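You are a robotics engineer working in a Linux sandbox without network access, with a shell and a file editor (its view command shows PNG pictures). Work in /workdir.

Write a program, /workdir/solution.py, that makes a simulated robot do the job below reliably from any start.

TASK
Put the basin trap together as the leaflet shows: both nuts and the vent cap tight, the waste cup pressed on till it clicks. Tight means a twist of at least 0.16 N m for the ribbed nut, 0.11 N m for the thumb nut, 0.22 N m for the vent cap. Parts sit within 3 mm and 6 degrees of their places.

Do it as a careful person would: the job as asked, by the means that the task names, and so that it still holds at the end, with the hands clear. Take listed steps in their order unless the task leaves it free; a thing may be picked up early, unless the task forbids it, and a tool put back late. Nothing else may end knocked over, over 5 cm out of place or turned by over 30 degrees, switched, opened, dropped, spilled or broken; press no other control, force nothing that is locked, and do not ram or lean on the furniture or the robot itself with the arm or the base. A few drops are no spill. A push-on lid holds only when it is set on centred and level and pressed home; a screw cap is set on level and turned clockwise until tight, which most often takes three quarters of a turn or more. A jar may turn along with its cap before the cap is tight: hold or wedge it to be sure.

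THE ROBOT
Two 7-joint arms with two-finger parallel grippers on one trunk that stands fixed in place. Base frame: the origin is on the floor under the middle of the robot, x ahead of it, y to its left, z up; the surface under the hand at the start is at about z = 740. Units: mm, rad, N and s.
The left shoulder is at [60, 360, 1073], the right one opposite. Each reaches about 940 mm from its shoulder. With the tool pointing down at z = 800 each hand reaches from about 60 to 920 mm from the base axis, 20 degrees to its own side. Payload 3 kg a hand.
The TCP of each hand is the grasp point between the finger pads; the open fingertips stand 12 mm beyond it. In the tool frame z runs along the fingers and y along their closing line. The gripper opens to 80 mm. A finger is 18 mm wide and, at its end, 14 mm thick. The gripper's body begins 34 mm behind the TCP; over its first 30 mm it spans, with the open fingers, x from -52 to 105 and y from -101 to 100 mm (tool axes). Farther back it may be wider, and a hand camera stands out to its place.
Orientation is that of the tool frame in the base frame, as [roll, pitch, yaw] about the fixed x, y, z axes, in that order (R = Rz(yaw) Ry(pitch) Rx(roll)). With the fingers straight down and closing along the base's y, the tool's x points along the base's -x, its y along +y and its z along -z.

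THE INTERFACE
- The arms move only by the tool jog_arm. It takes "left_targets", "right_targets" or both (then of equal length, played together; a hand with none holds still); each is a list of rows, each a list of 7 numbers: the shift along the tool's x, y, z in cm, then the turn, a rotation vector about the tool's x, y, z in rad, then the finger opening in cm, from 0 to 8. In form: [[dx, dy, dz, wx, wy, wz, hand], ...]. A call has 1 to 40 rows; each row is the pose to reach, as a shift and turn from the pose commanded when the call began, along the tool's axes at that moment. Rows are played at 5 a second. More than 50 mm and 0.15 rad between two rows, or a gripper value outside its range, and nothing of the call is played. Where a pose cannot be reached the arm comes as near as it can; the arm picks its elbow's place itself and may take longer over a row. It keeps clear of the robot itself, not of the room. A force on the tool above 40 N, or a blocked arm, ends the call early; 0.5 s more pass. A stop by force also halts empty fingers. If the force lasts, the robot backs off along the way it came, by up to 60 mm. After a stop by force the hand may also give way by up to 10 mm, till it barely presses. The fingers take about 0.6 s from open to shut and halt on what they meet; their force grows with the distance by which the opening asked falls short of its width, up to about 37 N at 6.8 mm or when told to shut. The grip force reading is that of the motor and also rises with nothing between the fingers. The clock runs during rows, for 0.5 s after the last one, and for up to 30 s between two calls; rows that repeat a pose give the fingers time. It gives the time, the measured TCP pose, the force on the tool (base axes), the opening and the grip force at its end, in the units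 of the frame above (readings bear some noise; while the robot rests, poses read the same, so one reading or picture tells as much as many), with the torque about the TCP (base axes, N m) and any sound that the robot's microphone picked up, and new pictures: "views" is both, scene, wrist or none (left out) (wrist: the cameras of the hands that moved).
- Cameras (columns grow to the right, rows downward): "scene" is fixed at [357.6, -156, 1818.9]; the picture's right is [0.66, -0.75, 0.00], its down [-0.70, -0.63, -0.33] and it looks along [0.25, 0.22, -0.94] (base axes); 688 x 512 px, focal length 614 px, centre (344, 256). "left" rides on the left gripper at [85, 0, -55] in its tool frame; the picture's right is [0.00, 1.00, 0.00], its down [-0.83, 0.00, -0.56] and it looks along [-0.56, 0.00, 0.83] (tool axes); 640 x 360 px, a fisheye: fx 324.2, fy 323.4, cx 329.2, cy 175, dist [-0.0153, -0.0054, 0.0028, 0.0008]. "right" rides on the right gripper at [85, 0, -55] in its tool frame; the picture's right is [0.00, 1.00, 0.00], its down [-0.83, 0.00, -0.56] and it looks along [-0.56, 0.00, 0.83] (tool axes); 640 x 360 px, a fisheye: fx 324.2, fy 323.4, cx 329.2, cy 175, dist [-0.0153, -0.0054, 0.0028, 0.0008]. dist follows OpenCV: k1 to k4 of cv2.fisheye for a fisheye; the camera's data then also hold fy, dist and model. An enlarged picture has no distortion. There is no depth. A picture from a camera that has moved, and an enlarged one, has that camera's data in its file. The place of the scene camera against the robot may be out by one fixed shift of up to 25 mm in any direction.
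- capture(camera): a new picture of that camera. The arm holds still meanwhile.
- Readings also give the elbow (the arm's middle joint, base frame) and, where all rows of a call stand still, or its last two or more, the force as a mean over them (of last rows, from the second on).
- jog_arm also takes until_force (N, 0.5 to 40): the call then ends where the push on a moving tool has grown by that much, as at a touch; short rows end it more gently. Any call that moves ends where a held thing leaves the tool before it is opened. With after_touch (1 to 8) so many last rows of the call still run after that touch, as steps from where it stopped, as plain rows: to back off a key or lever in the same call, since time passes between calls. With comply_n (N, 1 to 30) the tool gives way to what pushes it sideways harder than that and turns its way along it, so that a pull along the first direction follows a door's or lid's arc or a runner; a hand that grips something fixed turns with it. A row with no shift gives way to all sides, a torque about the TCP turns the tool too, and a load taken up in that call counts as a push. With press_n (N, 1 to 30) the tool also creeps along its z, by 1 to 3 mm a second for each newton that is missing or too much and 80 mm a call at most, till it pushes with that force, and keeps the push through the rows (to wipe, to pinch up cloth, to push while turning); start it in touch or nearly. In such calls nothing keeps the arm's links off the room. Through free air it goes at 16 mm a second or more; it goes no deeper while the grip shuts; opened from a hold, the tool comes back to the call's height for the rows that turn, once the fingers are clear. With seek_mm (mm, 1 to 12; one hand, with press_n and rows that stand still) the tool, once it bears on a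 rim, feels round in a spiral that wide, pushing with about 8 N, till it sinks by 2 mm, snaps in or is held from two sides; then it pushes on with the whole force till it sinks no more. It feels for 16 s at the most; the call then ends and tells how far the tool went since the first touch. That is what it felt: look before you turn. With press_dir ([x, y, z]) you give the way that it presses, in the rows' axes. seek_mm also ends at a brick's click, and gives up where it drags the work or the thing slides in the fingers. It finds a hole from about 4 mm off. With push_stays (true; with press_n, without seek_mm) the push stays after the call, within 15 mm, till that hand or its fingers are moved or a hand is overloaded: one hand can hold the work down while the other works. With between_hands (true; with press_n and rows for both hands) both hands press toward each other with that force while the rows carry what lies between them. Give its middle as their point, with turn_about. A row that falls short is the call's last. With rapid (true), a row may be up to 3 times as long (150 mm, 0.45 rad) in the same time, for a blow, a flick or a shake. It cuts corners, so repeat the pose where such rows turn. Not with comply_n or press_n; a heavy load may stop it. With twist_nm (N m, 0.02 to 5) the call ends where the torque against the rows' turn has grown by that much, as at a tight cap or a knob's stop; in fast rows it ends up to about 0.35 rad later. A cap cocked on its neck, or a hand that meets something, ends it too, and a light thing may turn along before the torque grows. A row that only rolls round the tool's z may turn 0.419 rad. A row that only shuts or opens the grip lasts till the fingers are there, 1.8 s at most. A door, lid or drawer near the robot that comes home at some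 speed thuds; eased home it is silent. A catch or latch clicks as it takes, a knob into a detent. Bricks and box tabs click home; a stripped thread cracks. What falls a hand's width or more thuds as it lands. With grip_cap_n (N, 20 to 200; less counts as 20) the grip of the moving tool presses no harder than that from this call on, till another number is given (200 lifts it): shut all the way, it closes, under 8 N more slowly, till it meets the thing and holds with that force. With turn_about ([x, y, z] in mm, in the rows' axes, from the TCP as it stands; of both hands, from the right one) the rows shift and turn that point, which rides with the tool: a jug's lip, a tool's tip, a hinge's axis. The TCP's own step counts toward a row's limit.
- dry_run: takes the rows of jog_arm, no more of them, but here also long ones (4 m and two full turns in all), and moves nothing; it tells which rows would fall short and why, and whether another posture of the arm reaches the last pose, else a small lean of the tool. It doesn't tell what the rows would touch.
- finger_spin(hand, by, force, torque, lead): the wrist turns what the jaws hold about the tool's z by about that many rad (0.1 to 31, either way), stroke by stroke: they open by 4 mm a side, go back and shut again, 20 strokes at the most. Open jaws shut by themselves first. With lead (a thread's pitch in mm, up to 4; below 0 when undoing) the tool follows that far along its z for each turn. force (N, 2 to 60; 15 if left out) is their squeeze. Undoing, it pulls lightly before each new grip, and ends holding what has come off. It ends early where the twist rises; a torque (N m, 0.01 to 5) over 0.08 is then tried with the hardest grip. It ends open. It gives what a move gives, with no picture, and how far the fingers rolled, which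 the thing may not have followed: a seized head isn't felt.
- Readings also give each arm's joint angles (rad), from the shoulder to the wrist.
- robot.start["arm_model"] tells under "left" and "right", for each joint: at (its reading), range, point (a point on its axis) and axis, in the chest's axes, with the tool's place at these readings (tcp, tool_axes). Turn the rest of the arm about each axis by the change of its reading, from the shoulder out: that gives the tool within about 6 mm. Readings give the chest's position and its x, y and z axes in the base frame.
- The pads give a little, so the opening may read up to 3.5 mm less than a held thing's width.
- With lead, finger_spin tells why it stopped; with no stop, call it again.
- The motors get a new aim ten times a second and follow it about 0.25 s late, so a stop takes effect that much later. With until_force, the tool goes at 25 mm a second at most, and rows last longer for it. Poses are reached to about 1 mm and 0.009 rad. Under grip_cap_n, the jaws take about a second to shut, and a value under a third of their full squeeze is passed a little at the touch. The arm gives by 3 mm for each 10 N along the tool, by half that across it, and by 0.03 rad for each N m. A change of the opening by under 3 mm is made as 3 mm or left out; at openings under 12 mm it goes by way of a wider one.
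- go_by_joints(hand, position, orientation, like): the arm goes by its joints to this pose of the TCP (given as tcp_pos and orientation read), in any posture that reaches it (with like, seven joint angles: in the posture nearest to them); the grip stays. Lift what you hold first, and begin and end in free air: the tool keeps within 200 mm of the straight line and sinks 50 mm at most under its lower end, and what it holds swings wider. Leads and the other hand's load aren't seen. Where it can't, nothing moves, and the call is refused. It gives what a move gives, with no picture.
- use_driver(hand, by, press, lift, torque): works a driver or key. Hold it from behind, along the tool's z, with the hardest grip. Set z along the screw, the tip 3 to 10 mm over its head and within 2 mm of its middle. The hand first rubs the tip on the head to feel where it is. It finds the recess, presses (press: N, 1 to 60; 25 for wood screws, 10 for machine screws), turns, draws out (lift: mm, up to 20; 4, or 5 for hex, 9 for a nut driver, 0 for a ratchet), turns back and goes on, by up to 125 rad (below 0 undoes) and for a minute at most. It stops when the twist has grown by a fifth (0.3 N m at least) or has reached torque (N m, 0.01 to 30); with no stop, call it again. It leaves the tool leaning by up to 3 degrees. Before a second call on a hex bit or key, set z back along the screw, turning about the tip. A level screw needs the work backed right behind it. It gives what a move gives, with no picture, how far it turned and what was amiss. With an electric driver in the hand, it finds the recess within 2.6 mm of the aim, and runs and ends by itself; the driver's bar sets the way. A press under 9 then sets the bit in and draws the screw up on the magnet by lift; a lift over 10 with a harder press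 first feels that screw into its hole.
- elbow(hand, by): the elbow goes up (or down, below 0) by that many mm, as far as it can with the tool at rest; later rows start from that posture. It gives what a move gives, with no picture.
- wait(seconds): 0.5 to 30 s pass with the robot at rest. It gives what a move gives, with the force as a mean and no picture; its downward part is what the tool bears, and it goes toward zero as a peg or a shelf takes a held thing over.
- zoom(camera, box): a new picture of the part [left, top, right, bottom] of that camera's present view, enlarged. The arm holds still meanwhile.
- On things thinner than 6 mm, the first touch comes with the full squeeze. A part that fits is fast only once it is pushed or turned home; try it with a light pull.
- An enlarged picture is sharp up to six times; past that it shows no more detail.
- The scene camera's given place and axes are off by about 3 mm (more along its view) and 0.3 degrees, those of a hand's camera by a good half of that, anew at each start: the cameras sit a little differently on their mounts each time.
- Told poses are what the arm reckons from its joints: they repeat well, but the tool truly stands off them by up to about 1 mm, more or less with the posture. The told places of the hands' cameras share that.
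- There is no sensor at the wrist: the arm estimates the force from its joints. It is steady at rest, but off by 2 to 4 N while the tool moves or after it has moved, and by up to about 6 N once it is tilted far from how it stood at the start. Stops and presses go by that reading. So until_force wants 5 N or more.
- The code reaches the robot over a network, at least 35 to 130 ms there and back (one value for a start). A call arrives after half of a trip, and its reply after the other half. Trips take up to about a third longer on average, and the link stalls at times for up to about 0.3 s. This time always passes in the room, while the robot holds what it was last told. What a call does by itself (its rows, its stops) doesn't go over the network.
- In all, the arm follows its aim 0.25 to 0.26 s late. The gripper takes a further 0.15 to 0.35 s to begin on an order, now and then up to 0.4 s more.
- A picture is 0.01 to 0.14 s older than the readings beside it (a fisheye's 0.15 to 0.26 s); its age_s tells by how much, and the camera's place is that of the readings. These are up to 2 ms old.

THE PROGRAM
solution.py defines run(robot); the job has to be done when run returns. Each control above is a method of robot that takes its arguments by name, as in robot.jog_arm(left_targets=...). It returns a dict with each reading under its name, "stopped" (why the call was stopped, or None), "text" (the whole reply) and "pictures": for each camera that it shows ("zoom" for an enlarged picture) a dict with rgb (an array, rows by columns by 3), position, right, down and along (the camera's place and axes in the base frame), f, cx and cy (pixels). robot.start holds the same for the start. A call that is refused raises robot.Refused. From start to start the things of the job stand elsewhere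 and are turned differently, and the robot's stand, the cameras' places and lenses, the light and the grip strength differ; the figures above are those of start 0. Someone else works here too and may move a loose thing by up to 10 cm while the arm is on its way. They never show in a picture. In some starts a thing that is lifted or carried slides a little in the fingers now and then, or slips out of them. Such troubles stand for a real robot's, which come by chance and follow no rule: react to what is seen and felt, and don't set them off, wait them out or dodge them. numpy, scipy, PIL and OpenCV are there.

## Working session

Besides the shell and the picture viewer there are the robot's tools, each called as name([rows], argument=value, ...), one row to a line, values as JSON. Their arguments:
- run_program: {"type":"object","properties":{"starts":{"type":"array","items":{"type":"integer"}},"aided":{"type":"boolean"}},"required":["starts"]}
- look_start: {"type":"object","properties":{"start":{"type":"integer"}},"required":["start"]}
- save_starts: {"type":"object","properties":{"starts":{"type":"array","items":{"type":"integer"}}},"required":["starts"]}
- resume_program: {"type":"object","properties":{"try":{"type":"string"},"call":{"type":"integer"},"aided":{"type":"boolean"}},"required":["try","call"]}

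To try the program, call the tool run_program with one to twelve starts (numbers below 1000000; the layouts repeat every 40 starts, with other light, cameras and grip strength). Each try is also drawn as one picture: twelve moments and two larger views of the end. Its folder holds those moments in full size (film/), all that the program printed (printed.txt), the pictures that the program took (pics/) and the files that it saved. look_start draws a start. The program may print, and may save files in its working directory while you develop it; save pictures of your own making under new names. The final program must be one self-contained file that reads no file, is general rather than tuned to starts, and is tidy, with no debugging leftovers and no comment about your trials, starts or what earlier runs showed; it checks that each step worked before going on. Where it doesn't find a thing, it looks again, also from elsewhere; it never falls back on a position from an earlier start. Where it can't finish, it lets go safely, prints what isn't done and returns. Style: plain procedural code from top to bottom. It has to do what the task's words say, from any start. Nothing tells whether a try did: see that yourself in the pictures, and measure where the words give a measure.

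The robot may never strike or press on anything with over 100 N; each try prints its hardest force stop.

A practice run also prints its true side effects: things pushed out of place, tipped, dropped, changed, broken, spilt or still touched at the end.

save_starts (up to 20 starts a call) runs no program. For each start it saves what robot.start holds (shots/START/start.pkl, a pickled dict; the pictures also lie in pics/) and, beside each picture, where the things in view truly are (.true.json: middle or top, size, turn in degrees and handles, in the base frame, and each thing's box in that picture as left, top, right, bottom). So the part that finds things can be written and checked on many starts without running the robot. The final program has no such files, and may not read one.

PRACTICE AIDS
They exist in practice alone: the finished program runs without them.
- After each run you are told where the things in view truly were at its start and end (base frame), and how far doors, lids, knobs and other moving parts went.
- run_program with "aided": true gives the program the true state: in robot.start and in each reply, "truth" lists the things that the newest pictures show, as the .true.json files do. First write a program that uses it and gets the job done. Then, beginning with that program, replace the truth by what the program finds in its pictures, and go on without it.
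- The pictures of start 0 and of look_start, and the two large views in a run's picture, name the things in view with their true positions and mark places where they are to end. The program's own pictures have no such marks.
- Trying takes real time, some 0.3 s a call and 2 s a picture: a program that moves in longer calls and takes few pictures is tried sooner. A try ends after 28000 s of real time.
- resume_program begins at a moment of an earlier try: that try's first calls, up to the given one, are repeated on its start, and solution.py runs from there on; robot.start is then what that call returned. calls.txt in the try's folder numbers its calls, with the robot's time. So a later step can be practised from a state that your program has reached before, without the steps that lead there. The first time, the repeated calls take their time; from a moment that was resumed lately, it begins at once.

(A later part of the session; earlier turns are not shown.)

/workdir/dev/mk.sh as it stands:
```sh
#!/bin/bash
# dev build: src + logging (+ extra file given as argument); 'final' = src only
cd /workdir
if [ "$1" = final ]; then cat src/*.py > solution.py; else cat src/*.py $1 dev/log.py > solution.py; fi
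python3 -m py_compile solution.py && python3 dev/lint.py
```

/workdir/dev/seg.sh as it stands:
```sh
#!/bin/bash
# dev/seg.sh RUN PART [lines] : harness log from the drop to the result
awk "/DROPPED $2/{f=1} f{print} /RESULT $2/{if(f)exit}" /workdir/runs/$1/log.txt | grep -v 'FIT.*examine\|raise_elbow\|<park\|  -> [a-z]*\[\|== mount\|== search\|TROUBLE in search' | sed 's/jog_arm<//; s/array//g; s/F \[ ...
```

```bash
cd /workdir && cat src/50_reach.py; cat dev/t_case.py dev/x_lean.py; for r in runs/056*; do echo $r; grep RESULT $r/log.txt; done
```

```text
# ---------------------------------------------------------------- reach and clearance

def chain(hand, joints):
    """For rows of joint angles: the points and the directions of the joints' axes, and the tool's place and axes."""
    model = ARMS[hand]['model']
    spin, shift = np.tile(np.eye(3), (len(joints), 1, 1)), np.zeros((len(joints), 3))
    points, directions = [], []
    for k in range(7):
        points.append(spin @ model['point'][k] + shift)
        directions.append(spin @ model['axis'][k])
        spin = turn(directions[k] * (joints[:, k] - model['at'][k])[:, None]) @ spin
        shift = points[k] - spin @ model['point'][k]
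    return np.stack(points, 1), np.stack(directions, 1), spin @ model['tcp'] + shift, spin @ model['tool_axes'].T


def solve_joints(hand, ats, axes, joints):
    """Joint angles for tool poses, sought from the given ones, and how far each set stays from the joints' ends."""
    low, high = ARMS[hand]['model']['range'].T
    for damping in np.geomspace(100, 3, 30):
        points, directions, at, frames = chain(hand, joints)
        miss = np.c_[ats - at, 300 * Rotation.from_matrix(axes @ frames.transpose(0, 2, 1)).as_rotvec()]
        rates = np.concatenate([np.cross(directions, at[:, None] - points), 300 * directions], 2)
        step = rates @ np.linalg.solve(rates.transpose(0, 2, 1) @ rates + damping ** 2 * np.eye(6), miss[..., None])
        joints = np.clip(joints + np.clip(step[..., 0], -0.4, 0.4), low, high)
    leeway = np.minimum(joints - low, high - joints).min(1)
    return joints, np.where(np.linalg.norm(miss, axis=1) < 0.5, leeway, -1)


def box_skin(x, y, z, step):
    """Points on the faces of a box."""
    sides = [np.linspace(a, b, int(np.ceil((b - a) / step)) + 1) for a, b in (x, y, z)]
    grid = np.stack(np.meshgrid(*sides), -1).reshape(-1, 3)
    return grid[((grid == grid.min(0)) | (grid == grid.max(0))).any(1)]


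# The gripper's body, its camera and the last two links in the tool frame, and the lower half of a ball.
HAND = np.vstack([*[box_skin((-x, x), (-101, 101), (z, z), 11)
                    for x, z in zip(np.linspace(21, 30, 6), np.linspace(-33, -100, 6))],
                  box_skin((-52, -26), (-17, 17), (-90, -49), 12), box_skin((26, 76), (-14, 14), (-95, -60), 14),
                  [88, 0, -57] + box_skin((-13, 13), (-13, 13), (-13, 13), 9) @ turn([0, 0.59, 0]),
                  box_skin((-33, 33), (44, 92), (-157, -106), 16), box_skin((-12, 12), (-101, -44), (-150, -106), 16),
                  *[circle(45 if z > -160 else 49, z, 24) for z in range(-106, -300, -24)]])
BALL = np.vstack([circle(np.sin(a), -np.cos(a), int(3 + 22 * np.sin(a))) for a in np.arange(0.1, 1.6, 0.28)])
# The forearm as balls: how far back from the wrist, how far toward the robot's middle, and the radius.
FOREARM = np.array([(0, -5, 58), (0, 40, 56), (0, 80, 56), (50, 85, 46), (95, 80, 40), (140, 70, 40), (190, 50, 46),
                    (240, 20, 58), (290, 0, 62), (340, 0, 64), (390, 0, 70)])
# The angle of the elbow at which the arm is longest.
STRAIGHT = 0.48


def tool_points(opening, holds=None):
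    """Points all over the hand, its fingers and what they hold, in the tool frame."""
    gap = opening / 2
    finger = np.vstack([box_skin((-9, 9), (gap, gap + 15), (-12, 12), 5),
                        box_skin((-11, 11), (gap + 5, gap + 28), (-34, -22), 8)])
    load = [hull_points(holds['name'], holds['foot'], holds['axis'])] if holds else []
    return np.vstack([HAND, finger, finger * [1, -1, 1], *load])


def arm_points(hand, joints, tool):
    """Points all over the tool and under the forearm, for rows of joint angles."""
    points, directions, at, axes = chain(hand, joints)
    sign = np.sign(ARMS[hand]['shoulder'][1])
    middles = points[:, 4:5] + sign * FOREARM[:, :2] @ (directions[:, 4:6] * [[1], [-1]])
    balls = middles[:, :, None] + FOREARM[:, 2, None, None] * BALL
    return np.concatenate([at[:, None] + tool @ axes.transpose(0, 2, 1), balls.reshape(len(joints), -1, 3)], 1)


def within_reach(hand, ats, axes):
    """Places of the tool, drawn in where the arm would be fully stretched, and how many mm it is short of that."""
    model = ARMS[hand]['model']
    shoulder, elbow, wrist = model['point'][[0, 3, 5]]
    offset, pointing = model['tool_axes'] @ (model['tcp'] - wrist), axes[..., 2]
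    line = ats - offset[2] * pointing - shoulder
    line -= np.hypot(*offset[:2]) * unit(line - pointing * (line * pointing).sum(-1, keepdims=True))
    spare = np.linalg.norm(elbow - shoulder) + np.linalg.norm(wrist - elbow) - np.linalg.norm(line, axis=-1)
    return ats + unit(line * [1, 1, 0]) * 1.1 * np.minimum(spare - 3, 0)[..., None], spare


def elbow_up(hand, ats, axes):
    """The arm's usual posture for tool poses, and how far it stays from the joints' ends."""
    model = ARMS[hand]['model']
    roll = model['axis'][6] @ model['tool_axes'][2]
    seeds = np.tile([0, 0.5, 0, 1.7, 0, 0.94, 0], (len(ats), 1))
    seeds[:, 0] = bearing(hand, ats) * model['axis'][0][2]
    seeds[:, 6] = (bearing(hand, ats) - heading(hand, ats, axes)) * roll
    return solve_joints(hand, within_reach(hand, ats, axes)[0], axes, seeds)


def cells_of(points):
    """The rows and columns of the grid that lie under these points."""
    cells = np.clip(np.round((points[..., :2] - GRID[0, 0]) / CELL), 0, np.array(GRID.shape[:2]) - 1).astype(np.int32)
    return cells[..., 0], cells[..., 1]


def heights(parts, skip=()):
    """The height of the fixtures and of these parts at each cell."""
    solids = [placed(name, box_corners(*block)) for name in FIXTURES if name not in skip for block in BLOCKS[name]]
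    for name, (foot, axis) in parts.items():
        rims = hull_points(name, foot, axis).reshape(-1, 20, 3)
        solids += [] if name in skip else list(np.concatenate([rims, np.roll(rims, 1, 0)], 1))
    field = np.full(GRID.shape[:2], TABLE, np.float32)
    for points in sorted(solids, key=lambda solid: solid[:, 2].max()):
        cv2.fillConvexPoly(field, cv2.convexHull(np.stack(cells_of(points)[::-1], 1)), float(points[:, 2].max()))
    return field


def widened(field, margin):
    size = 2 * round(margin / CELL) + 1
    return cv2.dilate(field, cv2.getStructuringElement(cv2.MORPH_ELLIPSE, (size, size)))


def room(points, field, floor):
    """How many mm, up to 21, each set of points keeps from all that stands out of the floor; -1 if it meets something."""
    cells, kept = cells_of(points), np.full(len(points), -1.0)
    for margin in (0, 3, 6, 9, 15, 21):
        tops = widened(field, margin)[cells]
        kept[(points[..., 2] >= np.where(tops > floor + 0.5, tops + min(margin, 9), floor)).all(1)] = margin
    return kept


def share_in_view(hand, ats, axes, points, field):
    """For each of these tool poses, the share of the points that the hand's camera sees over what stands about."""
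    eyes = ats + axes @ ARMS[hand]['lens']['position']
    rays = points + (eyes[:, None, None] - points) * np.linspace(0.08, 0.8, 16)[:, None, None]
    return (rays[..., 2] > field[cells_of(rays)]).all(1).mean(1)


def other_hand(hand):
    return 'left' if hand == 'right' else 'right'


def resting_pose(hand):
    shoulder = ARMS[hand]['shoulder']
    return shoulder + [290, 70 * np.sign(shoulder[1]), 50], tool_axes(0)


def ease(hand, ats, axes, tool, field, floor, least_spare=4.0):
    """How well the arm stands at each of these tool poses; below 0 it can't, or it comes too near something."""
    (joints, leeway), spare = elbow_up(hand, ats, axes), within_reach(hand, ats, axes)[1]
    kept = room(arm_points(hand, joints, tool), field, floor)
    twist = np.abs(heading(hand, ats, axes) - easy_yaw(hand, ats))
    merit = 10 + np.sqrt(np.clip(kept, 0, 15)) * 2 + np.sqrt(np.clip(spare, 0, 64)) - 0.4 * twist ** 2
    apart = np.linalg.norm((ats - resting_pose(other_hand(hand))[0])[:, :2], axis=1)
    return np.where((kept >= 3) & (spare > least_spare) & (leeway > 0.03) & (twist < 2.55) & (apart > 200), merit, -1)


Pose = namedtuple('Pose', 'hand at axes ease')


def easiest(poses):
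    """The easiest of these poses; None if the arm can take none of them."""
    return max((pose for pose in poses if pose.ease >= 0), key=lambda pose: pose.ease, default=None)


def poses_over(hand, at, tool, field, floor, least_spare, aside=0.0):
    """The choices of holding the tool straight down at a place, or so far from it along the tool's y, all round."""
    frames = np.array([tool_axes(easy_yaw(hand, at) + yaw) for yaw in np.linspace(-2.2, 2.2, 23)])
    ats = at + aside * frames[..., 1]
    return [Pose(hand, *choice) for choice in zip(ats, frames, ease(hand, ats, frames, tool, field, floor, least_spare))]


def go_by_joints(robot, hand, at, axes, joints):
    """Takes a hand to a pose in the posture nearest to these joint angles. Tells whether the robot found a way."""
    position, orientation = (at - ARMS[hand]['bias']).tolist(), Rotation.from_matrix(axes).as_euler('xyz').tolist()
    try:
        note(robot.go_by_joints(hand=hand, position=position, orientation=orientation, like=joints.tolist()))
    except robot.Refused:
        return False
    return True


def raise_elbow(robot, hand):
    """The elbow drifts sideways as the wrist turns. This brings it back up, where it is clear of the room."""
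    joints = ARMS[hand]['joints']
    shoulder, elbow, wrist = chain(hand, joints[None])[0][0, [0, 3, 5]]
    drift = angle_between(unit(np.cross(wrist - shoulder, elbow - shoulder)), unit(np.cross(wrist - shoulder, UP)))
    if drift > 0.3 and joints[3] > STRAIGHT:
        note(robot.elbow(hand=hand, by=200))


def bend_elbow(robot, hand):
    """An arm that is stretched past straight doesn't find back by itself. This bends it and draws the hand in a little."""
    arm = ARMS[hand]
    if arm['joints'][3] < STRAIGHT:
        at, seed = arm['at'] + 25 * unit(arm['shoulder'] - arm['at']) + UP * 10, arm['joints'].copy()
        seed[3] = 2 * STRAIGHT
        go_by_joints(robot, hand, at, arm['axes'], solve_joints(hand, at[None], arm['axes'][None], seed[None])[0][0])


def park(robot, hand):
    """Takes a hand up and to its own side, with the arm in its usual posture."""
    at, axes = resting_pose(hand)
    joints = elbow_up(hand, at[None], axes[None])[0][0]
    if np.linalg.norm(ARMS[hand]['at'] - at) > 70:
        pass_over(robot, hand, at, axes)
        if np.abs(ARMS[hand]['joints'] - joints).max() > 0.25:
            go_by_joints(robot, hand, at, axes, joints)


def travel(robot, hand, at, axes, opening=None):
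    """Takes a hand to a pose, with the other one out of the way."""
    if 'steadies' not in ARMS[other_hand(hand)]:
        park(robot, other_hand(hand))
    pass_over(robot, hand, at, axes, opening)


def pass_over(robot, hand, at, axes, opening=None):
    """Takes a hand to a pose, or as near as it reaches, along a path that rises over whatever stands between.

    A part is carried no higher than need be."""
    arm = ARMS[hand]
    poses = [(arm['at'], arm['axes'])] + poses_between(hand, (arm['at'], arm['axes']), (at, axes), 25)
    ats, frames = (np.array(column) for column in zip(*poses))
    tool = np.vstack([tool_points(width, arm['holds']) for width in {arm['width'], opening or arm['width']}])
    if arm['holds']:
        ats[1:-1, 2] = ats[:, 2].min()
        tool = np.vstack([tool, arm['holds']['as taken']])
    points = arm_points(hand, elbow_up(hand, ats, frames)[0], tool)
    levels = ats[:, 2] + np.maximum(widened(heights(PARTS), 27)[cells_of(points)] + 15 - points[..., 2], 0).max(1)
    index = np.arange(len(levels))
    levels = (levels - 36 * np.maximum(np.abs(index[:, None] - index) - 1, 0)).max(1)
    ats[:, 2] = np.minimum(np.maximum.accumulate(levels), np.maximum.accumulate(levels[::-1])[::-1])
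    path = list(zip(within_reach(hand, ats, frames)[0], frames))
    at = within_reach(hand, at, axes)[0]
    stopped = ats[0, 2] > arm['at'][2] + 2 and move(robot, hand, *path[0])
    arm['opening'] = arm['opening'] if opening is None else opening
    path = [(arm['at'], arm['axes']), *path[1:]]
    rows = [pose for start, end in zip(path, path[1:]) for pose in poses_between(hand, start, end, 45)] + path[-1:]
    stopped = stopped or follow(robot, hand, rows + poses_between(hand, path[-1], (at, axes), 15) + [(at, axes)] * 3)
    if stopped:
        bend_elbow(robot, hand)
        raise Trouble(f'the {hand} hand did not get through: {stopped}')
    raise_elbow(robot, hand)


"""offline plan for a dropped part: python3 dev/t_case.py RUN:PART ..."""
import sys,re,glob,time; sys.path.insert(0,'dev')
import util,numpy as np
def case(a):
    run,n=a.split(':'); log=open(glob.glob('runs/*%s/log.txt'%run)[0]).read(); log=log[log.index('DROPPED '+n):]
    m=re.search(r'\[(\d+) t\d+\]   -> \(array\((.*?)\), array\((.*?)\)\)',log); c=int(m[1])
    st=max((int(f.split('_')[-1][:-4]),f) for f in glob.glob('runs/*%s/state_*.pkl'%run) if int(f.split('_')[-1][:-4])<=c)[1]
    L=util.state(st[5:]); L['PARTS'][n]=np.array(eval(m[2])),L['unit'](np.array(eval(m[3]))); L['LAST_SEEN'].pop(n,0)
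    for h in L['ARMS'].values(): h['holds']=None
    return L,n
if __name__=='__main__':
  for a in sys.argv[1:]:
    L,n=case(a); globals().update(L); foot,axis=PARTS[n]; t=time.time()
    loc=lambda nm,p=None:(((foot if p is None else p)-FIXTURES[nm][0])@turn(UP*FIXTURES[nm][1])).round()
    print(a,'tilt %d'%np.degrees(tilt_of(axis)),'board',loc('board'),'trap',loc('trap'),'leaflet',loc('leaflet'))
    g=straight_grip(n,foot,axis,PARTS)
    def show(g): return '%s at-foot %s closing.tilt %.2f tooltilt %d ease %.1f board %s'%(g.hand,(g.at-foot).round(),abs(g.axes[:2,1]@unit(axis[:2])),np.degrees(tilt_of(-g.axes[:,2])),g.ease,loc('board',g.at))
    if g:
        for k in range(3):
            print('   straight',show(g)); MISSED.append((g.at,g.axes[:,1])); g=straight_grip(n,foot,axis,PARTS)
            if not g: break
    else:
        G=any_grips(n,PARTS); print('   any',len(G),G and show(G[-1]))
# practice harness: rings and the strainer are let go over the board's edge and taken up again
_rng=np.random.default_rng()
def fetch(robot,name):
    grip=get_at(robot,name,{}); take(robot,name,grip); hand=grip.hand; arm=ARMS[hand]
    move(robot,hand,arm['at']+UP*30,rest=3); check_load(robot,hand)
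def lean_it(robot,name,y):
    hand=next(h for h in ARMS if ARMS[h]['holds']); arm=ARMS[hand]
    place=placed('board',[-30-RADIUS[name]*_rng.uniform(0.15,0.7),y,24])
    axes=swing(load_pose(hand)[1],UP)@arm['axes']
    travel(robot,hand,place-axes@arm['holds']['foot'],axes)
    arm['holds']=None; move(robot,hand,opening=arm['width']+14,rest=6); move(robot,hand,arm['at']+UP*40)
    LAST_SEEN[name]=place; _log('DROPPED',name)
def run(robot):
    read_start(robot)
    if persist(robot,3,survey) and persist(robot,3,calibrate,'left') and persist(robot,3,calibrate,'right'):
        for name in ('gasket','strainer','washer','ring'):
            y=((PARTS[name][0]-FIXTURES['board'][0])@turn(UP*FIXTURES['board'][1]))[1]
            ok=persist(robot,2,fetch,name)
            for k in range(2):
                if not ok: break
                try: lean_it(robot,name,y)
                except Trouble as t: _log('no lean',t); break
                n=_c[0]; open('state_%d.pkl'%n,'wb').write(_state()); ok=persist(robot,4,fetch,name); t=_T.get(name,(0,{}))
                _log('RESULT',name,ok,'calls',_c[0]-n,t[1].get('centre'),t[1].get('tilt'))
    persist(robot,2,park,'left')
runs/056_start484
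[78 t186] RESULT gasket True calls 21 [667.0, 269.0, 802.0] 10
[115 t274] RESULT gasket True calls 34 [542.0, 19.0, 798.0] 1
[160 t363] RESULT strainer True calls 27 [600.0, 201.0, 800.0] 0
[190 t426] RESULT strainer True calls 27 [601.0, 201.0, 800.0] 0
[243 t543] RESULT washer True calls 36 [770.0, 384.0, 799.0] 1
[278 t616] RESULT washer True calls 32 [512.0, 233.0, 799.0] 0
[314 t682] RESULT ring True calls 18 [616.0, 423.0, 802.0] 13
[351 t770] RESULT ring True calls 34 [540.0, -160.0, 798.0] 1
runs/056_start486
[87 t214] RESULT gasket True calls 33 [480.0, 79.0, 799.0] 0
[111 t271] RESULT gasket True calls 20 [631.0, 215.0, 799.0] 0
[156 t356] RESULT strainer True calls 27 [480.0, 290.0, 800.0] 0
[187 t416] RESULT strainer True calls 28 [479.0, 288.0, 800.0] 0
[240 t554] RESULT washer False calls 36 [674.0, 181.0, 750.0] 18
[270 t620] RESULT ring True calls 18 [707.0, 416.0, 803.0] 14
[291 t661] RESULT ring True calls 18 [712.0, 418.0, 804.0] 14
runs/056_start493
[90 t220] RESULT gasket True calls 33 [599.0, 139.0, 798.0] 0
[113 t273] RESULT gasket True calls 19 [692.0, 147.0, 798.0] 1
[160 t365] RESULT strainer True calls 30 [661.0, 232.0, 801.0] 0
[192 t435] RESULT strainer True calls 29 [659.0, 230.0, 800.0] 0
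[245 t558] RESULT washer False calls 36 [776.0, 120.0, 749.0] 16
[337 t799] RESULT ring True calls 63 [583.0, 225.0, 798.0] 0
[379 t898] RESULT ring True calls 38 [593.0, -222.0, 798.0] 0
runs/056_start521
[76 t187] RESULT gasket True calls 21 [586.0, 158.0, 803.0] 11
[102 t253] RESULT gasket True calls 23 [588.0, 157.0, 803.0] 11
[150 t351] RESULT strainer True calls 29 [479.0, 139.0, 801.0] 0
[199 t448] RESULT strainer True calls 46 [479.0, 141.0, 801.0] 1
[251 t580] RESULT washer False calls 36 [598.0, 80.0, 751.0] 21
[282 t646] RESULT ring True calls 19 [588.0, 317.0, 802.0] 13
[304 t691] RESULT ring True calls 19 [599.0, 316.0, 804.0] 17
```

```bash
cd /workdir && dev/mk.sh >/dev/null; python3 dev/t_case.py 056_start486:washer 056_start493:washer 056_start521:washer 055_start453:washer 056_start484:washer; dev/seg.sh 056_start486 washer 50
```

```text
056_start486:washer tilt 17 board [ -30. -114.    6.] trap [ 35. 157.   6.] leaflet [-255.  232.    6.]
   any 0 []
056_start493:washer tilt 15 board [ -35. -118.    5.] trap [ 43. 151.   5.] leaflet [-195.  297.    5.]
   any 0 []
056_start521:washer tilt 21 board [ -34. -116.    7.] trap [  8. 157.   7.] leaflet [-239.  307.    7.]
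   any 0 []
055_start453:washer tilt 24 board [ 32. -96.   8.] trap [ 91. 198.   8.] leaflet [-147.  344.    8.]
   any 0 []
056_start484:washer tilt 0 board [88. 35.  0.] trap [ 83. 411.   0.] leaflet [-363.  414.    0.]
   straight left at-foot [12. 13. 14.] closing.tilt 0.00 tooltilt 0 ease 33.5 board [104.  43.  14.]
   straight left at-foot [ 1. 18. 14.] closing.tilt 0.00 tooltilt 0 ease 33.3 board [95. 51. 14.]
   straight left at-foot [17.  2. 14.] closing.tilt 0.00 tooltilt 0 ease 33.3 board [105.  31.  14.]
[204 t447] DROPPED washer
[213 t466]   -> (([674.  , 179.54, 746.03]), ([-0.3 ,  0.04,  0.95]))
[213 t466] == bring washer
[213 t466]   -> False
[222 t497]   -> (([674.05, 179.45, 746.02]), ([-0.3 ,  0.04,  0.95]))
[222 t497] == bring washer
[222 t497]   -> False
[231 t526]   -> (([674.11, 179.48, 746.02]), ([-0.3 ,  0.04,  0.95]))
[231 t526] == bring washer
[231 t526]   -> False
[240 t554]   -> (([674.19, 179.45, 746.02]), ([-0.3 ,  0.04,  0.95]))
[240 t554] == bring washer
[240 t554]   -> False
[240 t554] RESULT washer False calls 36 [674.0, 181.0, 750.0] 18
```

```bash
cd /workdir && cat src/30_motion.py src/40_survey.py
```

```text
# ---------------------------------------------------------------- moving and looking

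ARMS = {hand: {'bias': np.zeros(3), 'lens_shift': np.zeros(3), 'opening': 80.0, 'holds': None}
        for hand in ('left', 'right')}
FIXTURES = {}  # trap, board and leaflet: (middle of the foot, yaw)
PARTS = {}  # the necks, and each part that has been seen and isn't held: (foot, axis)
LAST_SEEN = {}  # each part whose place is in doubt: where to look for it first
MOUNTED = []
PUSHED = []
CLICKS = []
MISSED = []  # the place and the closing line of each grip that has failed


class Trouble(Exception):
    """A step did not go as it should."""


def note(reply):
    """Keeps the readings of a reply."""
    for hand, arm in ARMS.items():
        if hand + '_tcp_pos' in reply:
            at = reply[hand + '_tcp_pos'] + arm['bias']
            if np.linalg.norm(at - arm.get('at', 0)) > 0.3:
                arm['aim'] = at
            arm['at'] = at
            arm['axes'] = Rotation.from_euler('xyz', reply[hand + '_orientation']).as_matrix()
            arm['width'] = reply[hand + '_width']
            arm['force'] = np.array(reply[hand + '_ft_force'], float)
            arm['joints'] = np.array(reply[hand + '_joint angles'], float)
    if 'snap' in str(reply.get('heard')) or 'click' in str(reply.get('heard')):
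        CLICKS.append(reply['heard'])
    return reply


def read_start(robot):
    note(robot.start)
    for hand, arm in ARMS.items():
        lens = {key: value for key, value in robot.start['pictures'][hand].items() if key != 'rgb'}
        for key in ('right', 'down', 'along'):
            lens[key] = lens[key] @ arm['axes']
        lens['position'] = (lens['position'] - arm['at']) @ arm['axes']
        model = {key: np.array(value, float) for key, value in robot.start['arm_model'][hand].items()}
        for key in ('point', 'axis', 'tcp', 'tool_axes'):
            model[key] = model[key] @ robot.start['chest axes']
        for key in ('point', 'tcp'):
            model[key] += robot.start['chest position']
        arm.update(model=model, shoulder=model['point'][0], lens=lens)


def tool_axes(yaw, lean=0.0):
    """Fingers down. At yaw 0 the camera is on the robot's side; a lean above 0 swings the fingertips away from it."""
    return turn(UP * yaw) @ np.diag([-1.0, 1.0, -1.0]) @ turn([0, -lean, 0])


def bearing(hand, at):
    """The direction in which points lie from the hand's shoulder."""
    offset = at - ARMS[hand]['shoulder']
    return np.arctan2(offset[..., 1], offset[..., 0])


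def easy_yaw(hand, at):
    """The yaw of a tool over this point that has the wrist in the middle of its range."""
    model = ARMS[hand]['model']
    return bearing(hand, at) - model['axis'][6] @ model['tool_axes'][2] * model['range'][6].mean()


def heading(hand, at, axes):
    """The tool's yaw, counted so that it runs on without a jump over the whole range of the wrist."""
    middle = easy_yaw(hand, at)
    return middle + (np.arctan2(-axes[..., 0, 1], axes[..., 1, 1]) - middle + np.pi) % (2 * np.pi) - np.pi


def poses_between(hand, start, end, step):
    """Tool poses along a straight line, so many mm apart at most. The wrist turns the way that is open to it."""
    yaw = heading(hand, *end) - heading(hand, *start)
    tip = Rotation.from_matrix(start[1].T @ turn(-UP * yaw) @ end[1]).as_rotvec()
    count = int(max(np.linalg.norm(end[0] - start[0]) / step, (abs(yaw) + np.linalg.norm(tip)) / 0.14)) + 1
    return [(start[0] + (end[0] - start[0]) * s, turn(UP * yaw * s) @ start[1] @ turn(tip * s))
            for s in np.arange(1, count + 1) / count]


def follow(robot, hand, poses, **options):
    """Takes the tool through these poses, one a row. Gives the reason if it was stopped on the way.

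    Rows count from the pose last commanded (the aim), round which the measured one scatters."""
    arm = ARMS[hand]
    while poses:
        turned = np.cumsum([np.linalg.norm(a[1] - b[1]) for a, b in zip([(0, arm['axes'])] + poses, poses)])
        count = min(np.searchsorted(turned, 4.0), 40)
        batch, poses = poses[:count], poses[count:]
        rows = [[*map(float, (at - arm['aim']) @ arm['axes'] / 10),
                 *map(float, Rotation.from_matrix(arm['axes'].T @ axes).as_rotvec()), arm['opening'] / 10]
                for at, axes in batch]
        reply = note(robot.jog_arm(**{hand + '_targets': rows}, **{key: value for key, value in options.items() if value}))
        if arm['holds'] and ('left the tool' in (reply['stopped'] or '') or arm['width'] < 0.4 * arm['holds']['width']):
            raise lost(hand)
        miss = arm['at'] - batch[-1][0]
        if reply['stopped'] or ('out of reach' in reply['text'] and np.linalg.norm(miss) > 4):
            return reply['stopped'] or 'out of reach'
        if np.linalg.norm(miss) < 2.5:
            arm['aim'] = batch[-1][0] + 0.35 * miss


def lost(hand):
    """Notes that a part has slipped out of a hand, and gives the trouble to raise."""
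    arm = ARMS[hand]
    name, arm['holds'] = arm['holds']['name'], None
    LAST_SEEN[name] = arm['at']
    return Trouble(f'the {TITLE[name]} slipped out of the fingers')


def move(robot, hand, at=None, axes=None, opening=None, step=30.0, rest=0, **options):
    """Moves the tool in a straight line by so many mm a row, then rests for some rows. Gives the reason of a stop."""
    arm = ARMS[hand]
    goal = arm['at'] if at is None else at, arm['axes'] if axes is None else axes
    if opening is not None:
        arm['opening'] = float(np.clip(opening, 0, 80))
    return follow(robot, hand, poses_between(hand, (arm['at'], arm['axes']), goal, step) + [goal] * rest, **options)


def load_pose(hand):
    """The foot and the axis of the part that a hand holds."""
    arm = ARMS[hand]
    return arm['at'] + arm['axes'] @ arm['holds']['foot'], arm['axes'] @ arm['holds']['axis']


def hand_camera(hand):
    """The data of a hand's camera where it is now."""
    arm = ARMS[hand]
    camera = dict(arm['lens'], position=arm['at'] + arm['axes'] @ (arm['lens']['position'] + arm['lens_shift']))
    for key in ('right', 'down', 'along'):
        camera[key] = arm['axes'] @ camera[key]
    return camera


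def box_corners(x, y, z):
    return np.array([(a, b, c) for a in x for b in y for c in z], float)


def finger_mask(picture, at, axes, width):
    """What a hand's own fingers cover in its picture."""
    mask, gap = np.zeros(picture['rgb'].shape[:2], np.uint8), width / 2
    pad = box_corners((-10.5, 10.5), (gap - 1.5, gap + 16), (-12, 12.5))
    shank = np.vstack([box_corners((-11, 11), (gap + 5, gap + 17), [-10]),
                       box_corners((-12, 12), (gap + 14, gap + 29), [-36])])
    for side in (-1, 1):
        for corners in (pad, shank):
            paint_hull(mask, picture, at + (corners * [1, side, 1]) @ axes.T)
    return mask


def close_up(robot, hand, points, margin):
    """An enlarged picture of these points with so many mm round them; what stands before them is marked as hidden."""
    arm, camera = ARMS[hand], hand_camera(hand)
    pixels = project(camera, points)
    border = margin * camera['f'] / np.linalg.norm(points.mean(0) - camera['position'])
    low, high = np.maximum(pixels.min(0) - border, 0), np.minimum(pixels.max(0) + border, [640, 360])
    if (high - low).min() < 12:
        raise Trouble('the place is out of view')
    picture = dict(robot.zoom(camera=hand, box=[int(v) for v in (*low, *high)])['pictures']['zoom'])
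    picture['position'] = picture['position'] + arm['axes'] @ arm['lens_shift'] + arm['bias']
    picture['hidden'] = finger_mask(picture, arm['at'], arm['axes'], arm['width'])
    if points[:, 2].min() < TABLE + 40 and not arm['holds']:
        hide_fixtures(picture, points[:, 2].max() - TABLE)
        middle, eye = points.mean(0)[:2], picture['position'][:2]
        for name, (foot, axis) in PARTS.items():
            place = middle_of(name, foot, axis)[:2]
            if np.linalg.norm(place - middle) > 15 and np.linalg.norm(place - eye) < np.linalg.norm(middle - eye):
                paint_hull(picture['hidden'], picture, hull_points(name, foot, axis))
    return picture


def stack_under(name, foot):
    """The neck and the mounted parts that share this part's place, each with the height of its foot over this one's."""
    return [(other, PARTS[other][0][2] - foot[2]) for other in ('inlet', 'vent', *MOUNTED)
            if other != name and np.linalg.norm((PARTS[other][0] - foot)[:2]) < 10]


def measure(robot, hand, name, foot, axis=UP, sideways=3.0, above=-12, **search):
    """The fit of a part or a neck to an enlarged picture."""
    holds = ARMS[hand]['holds']
    picture = close_up(robot, hand, hull_points(name, foot, axis, above), sideways + 3)
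    if holds and holds['name'] != name:
        paint_hull(picture['hidden'], picture, hull_points(holds['name'], *load_pose(hand)))
    return fit_part(picture, name, foot, axis, sideways, above=above, stack=stack_under(name, foot), **search)


# ---------------------------------------------------------------- finding things in wide pictures

# log(green / red), log(green / blue) and log(green), each less that of the table top: middles, then spreads.
COLOURS = {
    'table': ((0, 0, -0.1), (0.09, 0.08, 0.45)),
    'white': ((-0.25, -0.18, 0.3), (0.06, 0.07, 0.45)),
    'dark': ((-0.31, -0.08, -1.15), (0.11, 0.14, 0.42)),
    'wood': ((-0.47, 0.19, 0), (0.1, 0.13, 0.45)),
    'blue': ((-0.1, -0.58, -0.35), (0.16, 0.17, 0.4)),
    'red': ((-1.05, 0.08, -0.5), (0.22, 0.16, 0.4)),
    'green': ((0.3, 0.42, 0.0), (0.16, 0.15, 0.45)),
    'yellow': ((-0.43, 1.15, 0.1), (0.17, 0.36, 0.5)),
}
LOOKS = {'pipe': ('white', 'dark', 'blue'), 'washer': ('blue',), 'nut': ('white', 'dark'), 'ring': ('red',),
         'seat': ('green',), 'float': ('yellow',), 'cap': ('white', 'dark'), 'cup': ('white', 'dark', 'yellow'),
         'gasket': ('dark',), 'strainer': ('white', 'dark'), 'thumb': ('yellow',), 'cover': ('white', 'dark')}

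# The things that stay on the table are told by patches seen from above: colour, height, x and y ranges, weight.
# Their x points away from the robot and their y to its left.
PATCHES = {
    'trap': [('wood', 12, (-50, 50), (-110, 110), 2), ('wood', 12, (-62, 62), (-122, 122), -1),
             ('white', 100, (-18, 18), (-125, 62), 2), ('white', 100, (-30, 30), (-137, 74), -1)],
    'board': [('wood', 11, (-30, 30), (-145, 145), 2), ('wood', 11, (-40, 40), (-155, 155), -1),
              ('table', 11, (-30, 30), (-145, 145), -2), ('table', 11, (-40, 40), (-155, 155), 1)],
    'leaflet': [('table', 0, (-116, -96), (-210, 210), 1), ('table', 0, (-96, -76), (-210, 210), -1),
                ('white', 0, (-96, -76), (-210, 210), 0.5),
                ('table', 40, (-86, -46), (-230, 230), 1), ('table', 40, (-86, -46), (-210, 210), -1.5)],
}
# Their solid blocks: x, y and z ranges.
BLOCKS = {
    'trap': [((-50, 50), (-110, 110), (0, 12)), ((-33, 33), (-51, 51), (0, 59)), ((-20, 20), (25, 66), (0, 122)),
             ((-22, 22), (-132, -45), (76, 128)), ((-20, 20), (-66, -25), (0, 145))],
    'board': [((-30, 30), (-145, 145), (0, 11)), ((-8, 8), (-145, 145), (0, 17))],
    'leaflet': [((-96 + 0.5 * z, 97), (-210, 210), (z, z + 5)) for z in range(0, 265, 5)],
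}
CELL = 3.0
GRID = np.stack(np.meshgrid(np.arange(240, 1200, CELL), np.arange(-760, 860, CELL), indexing='ij'), -1)
BARE = np.zeros(GRID.shape[:2], bool)  # where the table top has been seen


def placed(name, points):
    """Points of a fixture's own frame in the base frame."""
    middle, yaw = FIXTURES[name]
    return middle + np.asarray(points, float) @ turn(UP * yaw).T


def ground(point):
    """The height of what a part would lie on at this place: the trap's stand, the board's rib or the table."""
    for name, top in (('trap', 12), ('board', 17)):
        middle, yaw = FIXTURES[name]
        x, y, z = BLOCKS[name][0]
        if (np.abs((point - middle) @ turn(UP * yaw))[:2] < [x[1], y[1]]).all():
            return TABLE + top
    return TABLE


def laid(name, place, axis):
    """The foot of a part with this axis that lies on the ground with its middle over a place."""
    foot = place - axis * HEIGHT[name] / 2
    return foot + UP * (ground(place) - hull_points(name, foot, axis)[:, 2].min())


def tint_of(rgb):
    light = np.log(cv2.GaussianBlur(rgb.astype(np.float32), (0, 0), 0.6) + 10)
    return np.dstack([light[..., 1] - light[..., 0], light[..., 1] - light[..., 2], light[..., 1]])


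def table_tint(rgb):
    """The tint that the green table top has in a wide picture."""
    tint = tint_of(rgb)
    greenish = (tint[..., 0] > 0.12) & (tint[..., 1] > 0.03)
    return np.median(tint[greenish] if greenish.any() else tint.reshape(-1, 3), 0)


def colour_maps(rgb, table):
    """For each colour, how likely each pixel is to be of it."""
    tint = tint_of(rgb) - table
    near = {colour: (1 + (((tint - np.float32(middle)) / np.float32(spread)) ** 2).sum(2) / 6) ** -5
            for colour, (middle, spread) in COLOURS.items()}
    total = sum(near.values()) + 1e-5
    return {colour: m / total for colour, m in near.items()}


def colour_share(picture, table, name, fit):
    """How much of what a close picture should show of a part has the part's colour."""
    frame = swing(UP, fit.axis)
    points = SKIN[name].reshape(-1, 3)[::3]
    points = points[in_sight(points, (picture['position'] - fit.foot) @ frame, [(name, 0), *stack_under(name, fit.foot)])]
    small = cv2.resize(picture['rgb'], None, fx=0.25, fy=0.25, interpolation=cv2.INTER_AREA)
    colours = colour_maps(small, table)
    u, v = np.clip(project(picture, fit.foot + points @ frame.T) / 4, 0, np.array(small.shape[1::-1]) - 1).astype(int).T
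    shown = picture['hidden'][4 * v, 4 * u] == 0
    return sum(colours[colour][v, u] for colour in LOOKS[name]) @ shown / (shown.sum() + 1)


def as_view(picture, hand_at, hand_axes, width):
    """A hand's wide picture with its colour maps; what the hand itself covers is marked as hidden."""
    view = dict(picture, colours=colour_maps(picture['rgb'], table_tint(picture['rgb'])))
    view['hidden'] = cv2.dilate(finger_mask(view, hand_at, hand_axes, width), np.ones((9, 9), np.uint8))
    view['hidden'][-36:] = 1
    view['hidden'][:, :16] = 1
    view['hidden'][:, -16:] = 1
    return view


def from_above(views, colours, z):
    """How much of these colours the views show, on the whole, at each cell of the level z."""
    points = np.dstack([GRID, np.full(GRID.shape[:2], z)])
    total, count = 0, 0.05
    for view in views:
        levels = view.setdefault('levels', {})
        if z not in levels:
            pixels = project(view, points).astype(np.float32)
            steep = unit(view['position'] - points)[..., 2].astype(np.float32)
            levels[z] = pixels, steep ** 4 * cv2.remap(1 - view['hidden'], pixels, None, cv2.INTER_NEAREST)
        pixels, weight = levels[z]
        total = total + weight * cv2.remap(sum(view['colours'][c] for c in colours), pixels, None, cv2.INTER_LINEAR)
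        count = count + weight
    return total / count


def find_fixture(views, name, allowed):
    """The foot's middle, the yaw and the fit (0 to 1) of the place among the allowed cells that suits a fixture best."""
    patches = PATCHES[name]
    maps = {(colour, z): from_above(views, [colour], TABLE + z) for colour, z, *_ in patches}
    reach = np.arange(-84, 85) * CELL
    x, y = np.meshgrid(reach, reach, indexing='ij')
    best = -1, None, None
    for yaw in np.radians(np.arange(-40, 41, 2)):
        u, v = x * np.cos(yaw) + y * np.sin(yaw), y * np.cos(yaw) - x * np.sin(yaw)
        kernels = {key: np.zeros(x.shape, np.float32) for key in maps}
        for colour, z, (u0, u1), (v0, v1), weight in patches:
            inside = np.minimum(np.minimum(u - u0, u1 - u), np.minimum(v - v0, v1 - v))
            kernels[colour, z] += weight * np.clip(inside / CELL + 0.5, 0, 1)
        score = sum(cv2.filter2D(maps[key], -1, kernels[key], borderType=cv2.BORDER_CONSTANT) for key in maps)
        score = np.where(allowed, score / sum(np.maximum(k, 0).sum() for k in kernels.values()), -1)
        if score.max() > best[0]:
            best = float(score.max()), np.r_[GRID.reshape(-1, 2)[score.argmax()], TABLE], yaw
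    return best[1], best[2], best[0]


def hide_fixtures(view, above=0.0):
    """Marks as hidden what the trap's body, the parts on it and the leaflet cover in a view, from this height upward."""
    for name in MOUNTED:
        paint_hull(view['hidden'], view, hull_points(name, *PARTS[name]))
    for name, blocks in (('trap', BLOCKS['trap'][1:]), ('leaflet', BLOCKS['leaflet'])):
        for x, y, (low, high) in blocks:
            cuts = np.linspace(*y, 7)
            for piece in zip(cuts, cuts[1:]) if high > above else ():
                paint_hull(view['hidden'], view, placed(name, box_corners(x, piece, (max(low, above), high))))
    view['levels'] = {}


def outline_fit(views, name, foot, axis):
    """Shifts a part over the table to where its outline best bounds its colour in all views. Gives the foot and the fit."""
    rings = foot + SKIN[name] @ swing(UP, axis).T
    middle = middle_of(name, foot, axis)
    shifts = np.array([(x, y, 0) for x in range(-14, 15) for y in range(-14, 15)], float)
    total, count = np.zeros(len(shifts)), 0.15
    for view in views:
        pixels = project(view, rings)
        low, high = pixels.min((0, 1)).astype(int) - 4, pixels.max((0, 1)).astype(int) + 6
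        if (low < -20).any() or (high > [660, 380]).any():
            continue
        shape = np.zeros((high - low)[::-1], np.uint8)
        cv2.polylines(shape, np.round((pixels - low) * 16).astype(np.int32), True, 1, shift=4)
        shape = cv2.morphologyEx(shape, cv2.MORPH_CLOSE, np.ones((2, 2), np.uint8), anchor=(0, 0))
        inner = (shape - 0.2 * cv2.erode(shape, np.ones((7, 7), np.uint8))).astype(np.float32)
        outer = (cv2.dilate(shape, np.ones((7, 7), np.uint8)) - shape).astype(np.float32)
        size, centre = tuple(int(n) for n in high - low + 60), tuple(float(c) for c in (low + high - 1) / 2)
        seen = cv2.getRectSubPix(1 - view['hidden'].astype(np.float32), size, centre)
        seen[:max(0, 30 - low[1])] = 0
        colour = seen * cv2.getRectSubPix(sum(view['colours'][c] for c in LOOKS[name]), size, centre)
        sums = [cv2.matchTemplate(m, band / band.sum(), cv2.TM_CCORR) for band in (inner, outer) for m in (colour, seen)]
        u, v = np.clip(project(view, middle + shifts) - project(view, middle) + 30.5, 0, 60).astype(int).T
        inside, inside_seen, outside, outside_seen = (s[v, u] for s in sums)
        weight = (inside_seen * outside_seen) * unit(view['position'] - middle)[2] ** 2
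        total += weight * (inside / (inside_seen + 0.01) - outside / (outside_seen + 0.01))
        count = count + weight
    best = np.argmax(total / count)
    return foot + shifts[best], float((total / count)[best])


def likely_places(views, name):
    """Places on the table where a spot of the part's colour and size stands out."""
    r = np.hypot(*np.mgrid[-16:17, -16:17]) * CELL
    spot = (r <= RADIUS[name]) & (r >= (BORE[name] if name in RINGS else 0))
    halo = (r <= RADIUS[name] + 15) & ~spot
    spots = cv2.filter2D(from_above(views, LOOKS[name], TABLE + 18), -1, spot / spot.sum() - halo / halo.sum())
    on_table = cv2.GaussianBlur(from_above(views, ('table', 'wood'), TABLE), (0, 0), 35 / CELL) > 0.25
    peaks = np.flatnonzero((spots == cv2.dilate(spots, np.ones((11, 11), np.uint8))) & (spots > 0.08) & on_table)
    places = [GRID.reshape(-1, 2)[k] for k in peaks[np.argsort(-spots.ravel()[peaks])][:14]]
    return [np.r_[place, ground(np.r_[place, 0])] for place in places]


def find_parts(views, names):
    """Shares the spots in the views out among these parts. Gives foot, axis and fit of each part that gets one."""
    places, found = [], {}
    for row, name in enumerate(names):
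        for place in likely_places(views, name):
            foot, fit = outline_fit(views, name, place, UP)
            column = next((k for k, other in enumerate(places) if np.linalg.norm((other - foot)[:2]) < 19), len(places))
            if name in PARTS and fit > 0.3 and np.linalg.norm(PARTS[name][0] - foot) < 12:
                fit += 0.15
            if fit > 0.3 and fit > found.get((row, column), (0, 0, 0))[2]:
                found[row, column] = foot, UP, fit
                places += [foot] * (column == len(places))
    fits = np.zeros((len(names), len(places)))
    for key, (foot, axis, fit) in found.items():
        fits[key] = fit
    chosen = {names[key[0]]: found[key] for key in zip(*linear_sum_assignment(-fits ** 2)) if key in found}
    return {name: (foot, axis, fit) for name, (foot, axis, fit) in chosen.items()
            if all(np.linalg.norm(foot - other) > 19 or fit >= other_fit for other, _, other_fit in chosen.values())}


def likely_poses(views, name):
    """For each spot of the views that may be this part, standing or fallen, its poses there; the likeliest come first."""
    axes = [leaning(tilt, towards) for tilt in ((0, 0.5, 1) if name in RINGS else set(RESTS[name]))
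            for towards in (np.radians(np.arange(0, 360, 30)) if np.sin(tilt) > 0.1 else [0])]
    others = [middle_of(other, *PARTS[other]) for other in STEPS if other in PARTS and other not in LAST_SEEN]
    spots = []
    for place in likely_places(views, name):
        if all(np.linalg.norm((place - other)[:2]) > 19 for other in others):
            poses = []
            for axis in axes:
                foot, fit = outline_fit(views, name, laid(name, place, axis), axis)
                foot, fit = outline_fit(views, name, foot, axis) if fit > 0.2 else (foot, fit)
                if all(np.linalg.norm((middle_of(name, foot, axis) - other)[:2]) > 19 for other in others):
                    poses.append((foot, axis, fit))
            spots.append(sorted(poses, key=lambda pose: -pose[2]))
    return sorted((poses for poses in spots if poses and poses[0][2] > 0.25), key=lambda poses: -poses[0][2])
```

```bash
cd /workdir && ls runs/056_start486 | head -20; ls runs/056_start486/pics | tail -30; grep -n "21[0-3]" runs/056_start486/calls.txt | head; grep -i board runs/056_start486/*.txt | head
```

```text
calls.pkl
calls.txt
film
film.png
fit_001_inlet.jpg
fit_001_inlet.pkl
fit_002_inlet.jpg
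fit_002_inlet.pkl
fit_003_inlet.jpg
fit_003_inlet.pkl
fit_004_vent.jpg
fit_004_vent.pkl
fit_005_vent.jpg
fit_005_vent.pkl
fit_006_vent.jpg
fit_006_vent.pkl
fit_007_gasket.jpg
fit_007_gasket.pkl
fit_008_gasket.jpg
fit_008_gasket.pkl
280_zoom.json
280_zoom.png
282_zoom.json
282_zoom.png
289_zoom.json
289_zoom.png
296_left.json
296_left.png
298_left.json
298_left.png
300_left.json
300_left.png
302_zoom.json
302_zoom.png
304_zoom.json
304_zoom.png
312_zoom.json
312_zoom.png
318_left.json
318_left.png
320_left.json
320_left.png
322_left.json
322_left.png
324_zoom.json
324_zoom.png
327_zoom.json
327_zoom.png
334_zoom.json
334_zoom.png
84:84 211.4 s jog_arm
85:85 212.8 s jog_arm
210:210 458.4 s jog_arm
211:211 458.8 s capture
212:212 465.9 s jog_arm
213:213 466.0 s zoom
runs/056_start486/log.txt:[21 t51]   -> {'trap': ([639.0, 23.0], 0.0), 'board': ([723.0, 287.0], -0.17), 'leaflet': ([945.0, -34.0], 0.07)}
```

```bash
cd /workdir && ls runs/056_start486/fit_*washer*.jpg runs/056_start521/fit_*washer*.jpg runs/056_start493/fit_*washer*.jpg; python3 - <<'E'
from PIL import Image
import glob
fs=[sorted(glob.glob('runs/056_start%s/fit_*washer*.jpg'%s))[-1] for s in (486,493,521)]
ims=[Image.open(f).convert('RGB') for f in fs]
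ims=[i.resize((int(i.width*450/i.height),450)) for i in ims]
W=sum(i.width for i in ims); o=Image.new('RGB',(W,450)); x=0
for i in ims: o.paste(i,(x,0)); x+=i.width
o.save('/tmp/w.png'); print(fs,o.size)
E
```

```text
runs/056_start486/fit_047_washer.jpg
runs/056_start486/fit_048_washer.jpg
runs/056_start486/fit_049_washer.jpg
runs/056_start486/fit_050_washer.jpg
runs/056_start486/fit_051_washer.jpg
runs/056_start486/fit_052_washer.jpg
runs/056_start486/fit_053_washer.jpg
runs/056_start486/fit_054_washer.jpg
runs/056_start486/fit_055_washer.jpg
runs/056_start486/fit_056_washer.jpg
runs/056_start486/fit_057_washer.jpg
runs/056_start486/fit_058_washer.jpg
runs/056_start486/fit_059_washer.jpg
runs/056_start486/fit_060_washer.jpg
runs/056_start486/fit_061_washer.jpg
runs/056_start486/fit_062_washer.jpg
runs/056_start486/fit_063_washer.jpg
runs/056_start486/fit_064_washer.jpg
runs/056_start486/fit_065_washer.jpg
runs/056_start486/fit_066_washer.jpg
runs/056_start486/fit_067_washer.jpg
runs/056_start486/fit_068_washer.jpg
runs/056_start486/fit_069_washer.jpg
runs/056_start486/fit_070_washer.jpg
runs/056_start486/fit_071_washer.jpg
runs/056_start486/fit_072_washer.jpg
runs/056_start486/fit_073_washer.jpg
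runs/056_start486/fit_074_washer.jpg
runs/056_start486/fit_075_washer.jpg
runs/056_start486/fit_076_washer.jpg
runs/056_start486/fit_077_washer.jpg
runs/056_start486/fit_078_washer.jpg
runs/056_start486/fit_079_washer.jpg
runs/056_start486/fit_080_washer.jpg
runs/056_start486/fit_081_washer.jpg
runs/056_start486/fit_082_washer.jpg
runs/056_start486/fit_083_washer.jpg
runs/056_start486/fit_084_washer.jpg
runs/056_start486/fit_085_washer.jpg
runs/056_start486/fit_086_washer.jpg
runs/056_start486/fit_087_washer.jpg
runs/056_start486/fit_088_washer.jpg
runs/056_start493/fit_046_washer.jpg
runs/056_start493/fit_047_washer.jpg
runs/056_start493/fit_048_washer.jpg
runs/056_start493/fit_049_washer.jpg
runs/056_start493/fit_050_washer.jpg
runs/056_start493/fit_051_washer.jpg
runs/056_start493/fit_052_washer.jpg
runs/056_start493/fit_053_washer.jpg
runs/056_start493/fit_054_washer.jpg
runs/056_start493/fit_055_washer.jpg
runs/056_start493/fit_056_washer.jpg
runs/056_start493/fit_057_washer.jpg
runs/056_start493/fit_058_washer.jpg
runs/056_start493/fit_059_washer.jpg
runs/056_start493/fit_060_washer.jpg
runs/056_start493/fit_061_washer.jpg
runs/056_start493/fit_062_washer.jpg
runs/056_start493/fit_063_washer.jpg
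runs/056_start493/fit_064_washer.jpg
runs/056_start493/fit_065_washer.jpg
runs/056_start493/fit_066_washer.jpg
runs/056_start493/fit_067_washer.jpg
runs/056_start493/fit_068_washer.jpg
runs/056_start493/fit_069_washer.jpg
runs/056_start493/fit_070_washer.jpg
runs/056_start493/fit_071_washer.jpg
runs/056_start493/fit_072_washer.jpg
runs/056_start493/fit_073_washer.jpg
runs/056_start493/fit_074_washer.jpg
runs/056_start493/fit_075_washer.jpg
runs/056_start493/fit_076_washer.jpg
runs/056_start493/fit_077_washer.jpg
runs/056_start493/fit_078_washer.jpg
runs/056_start493/fit_079_washer.jpg
runs/056_start493/fit_080_washer.jpg
runs/056_start493/fit_081_washer.jpg
runs/056_start493/fit_082_washer.jpg
runs/056_start493/fit_083_washer.jpg
runs/056_start493/fit_084_washer.jpg
runs/056_start493/fit_085_washer.jpg
runs/056_start493/fit_086_washer.jpg
runs/056_start493/fit_087_washer.jpg
runs/056_start521/fit_050_washer.jpg
runs/056_start521/fit_051_washer.jpg
runs/056_start521/fit_052_washer.jpg
runs/056_start521/fit_053_washer.jpg
runs/056_start521/fit_054_washer.jpg
runs/056_start521/fit_055_washer.jpg
runs/056_start521/fit_056_washer.jpg
runs/056_start521/fit_057_washer.jpg
runs/056_start521/fit_058_washer.jpg
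runs/056_start521/fit_059_washer.jpg
runs/056_start521/fit_060_washer.jpg
runs/056_start521/fit_061_washer.jpg
runs/056_start521/fit_062_washer.jpg
runs/056_start521/fit_063_washer.jpg
runs/056_start521/fit_064_washer.jpg
runs/056_start521/fit_065_washer.jpg
runs/056_start521/fit_066_washer.jpg
runs/056_start521/fit_067_washer.jpg
runs/056_start521/fit_068_washer.jpg
runs/056_start521/fit_069_washer.jpg
runs/056_start521/fit_070_washer.jpg
runs/056_start521/fit_071_washer.jpg
runs/056_start521/fit_072_washer.jpg
runs/056_start521/fit_073_washer.jpg
runs/056_start521/fit_074_washer.jpg
runs/056_start521/fit_075_washer.jpg
runs/056_start521/fit_076_washer.jpg
runs/056_start521/fit_077_washer.jpg
runs/056_start521/fit_078_washer.jpg
runs/056_start521/fit_079_washer.jpg
runs/056_start521/fit_080_washer.jpg
runs/056_start521/fit_081_washer.jpg
runs/056_start521/fit_082_washer.jpg
runs/056_start521/fit_083_washer.jpg
runs/056_start521/fit_084_washer.jpg
runs/056_start521/fit_085_washer.jpg
runs/056_start521/fit_086_washer.jpg
runs/056_start521/fit_087_washer.jpg
runs/056_start521/fit_088_washer.jpg
runs/056_start521/fit_089_washer.jpg
runs/056_start521/fit_090_washer.jpg
runs/056_start521/fit_091_washer.jpg
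['runs/056_start486/fit_088_washer.jpg', 'runs/056_start493/fit_087_washer.jpg', 'runs/056_start521/fit_091_washer.jpg'] (1350, 450)
```

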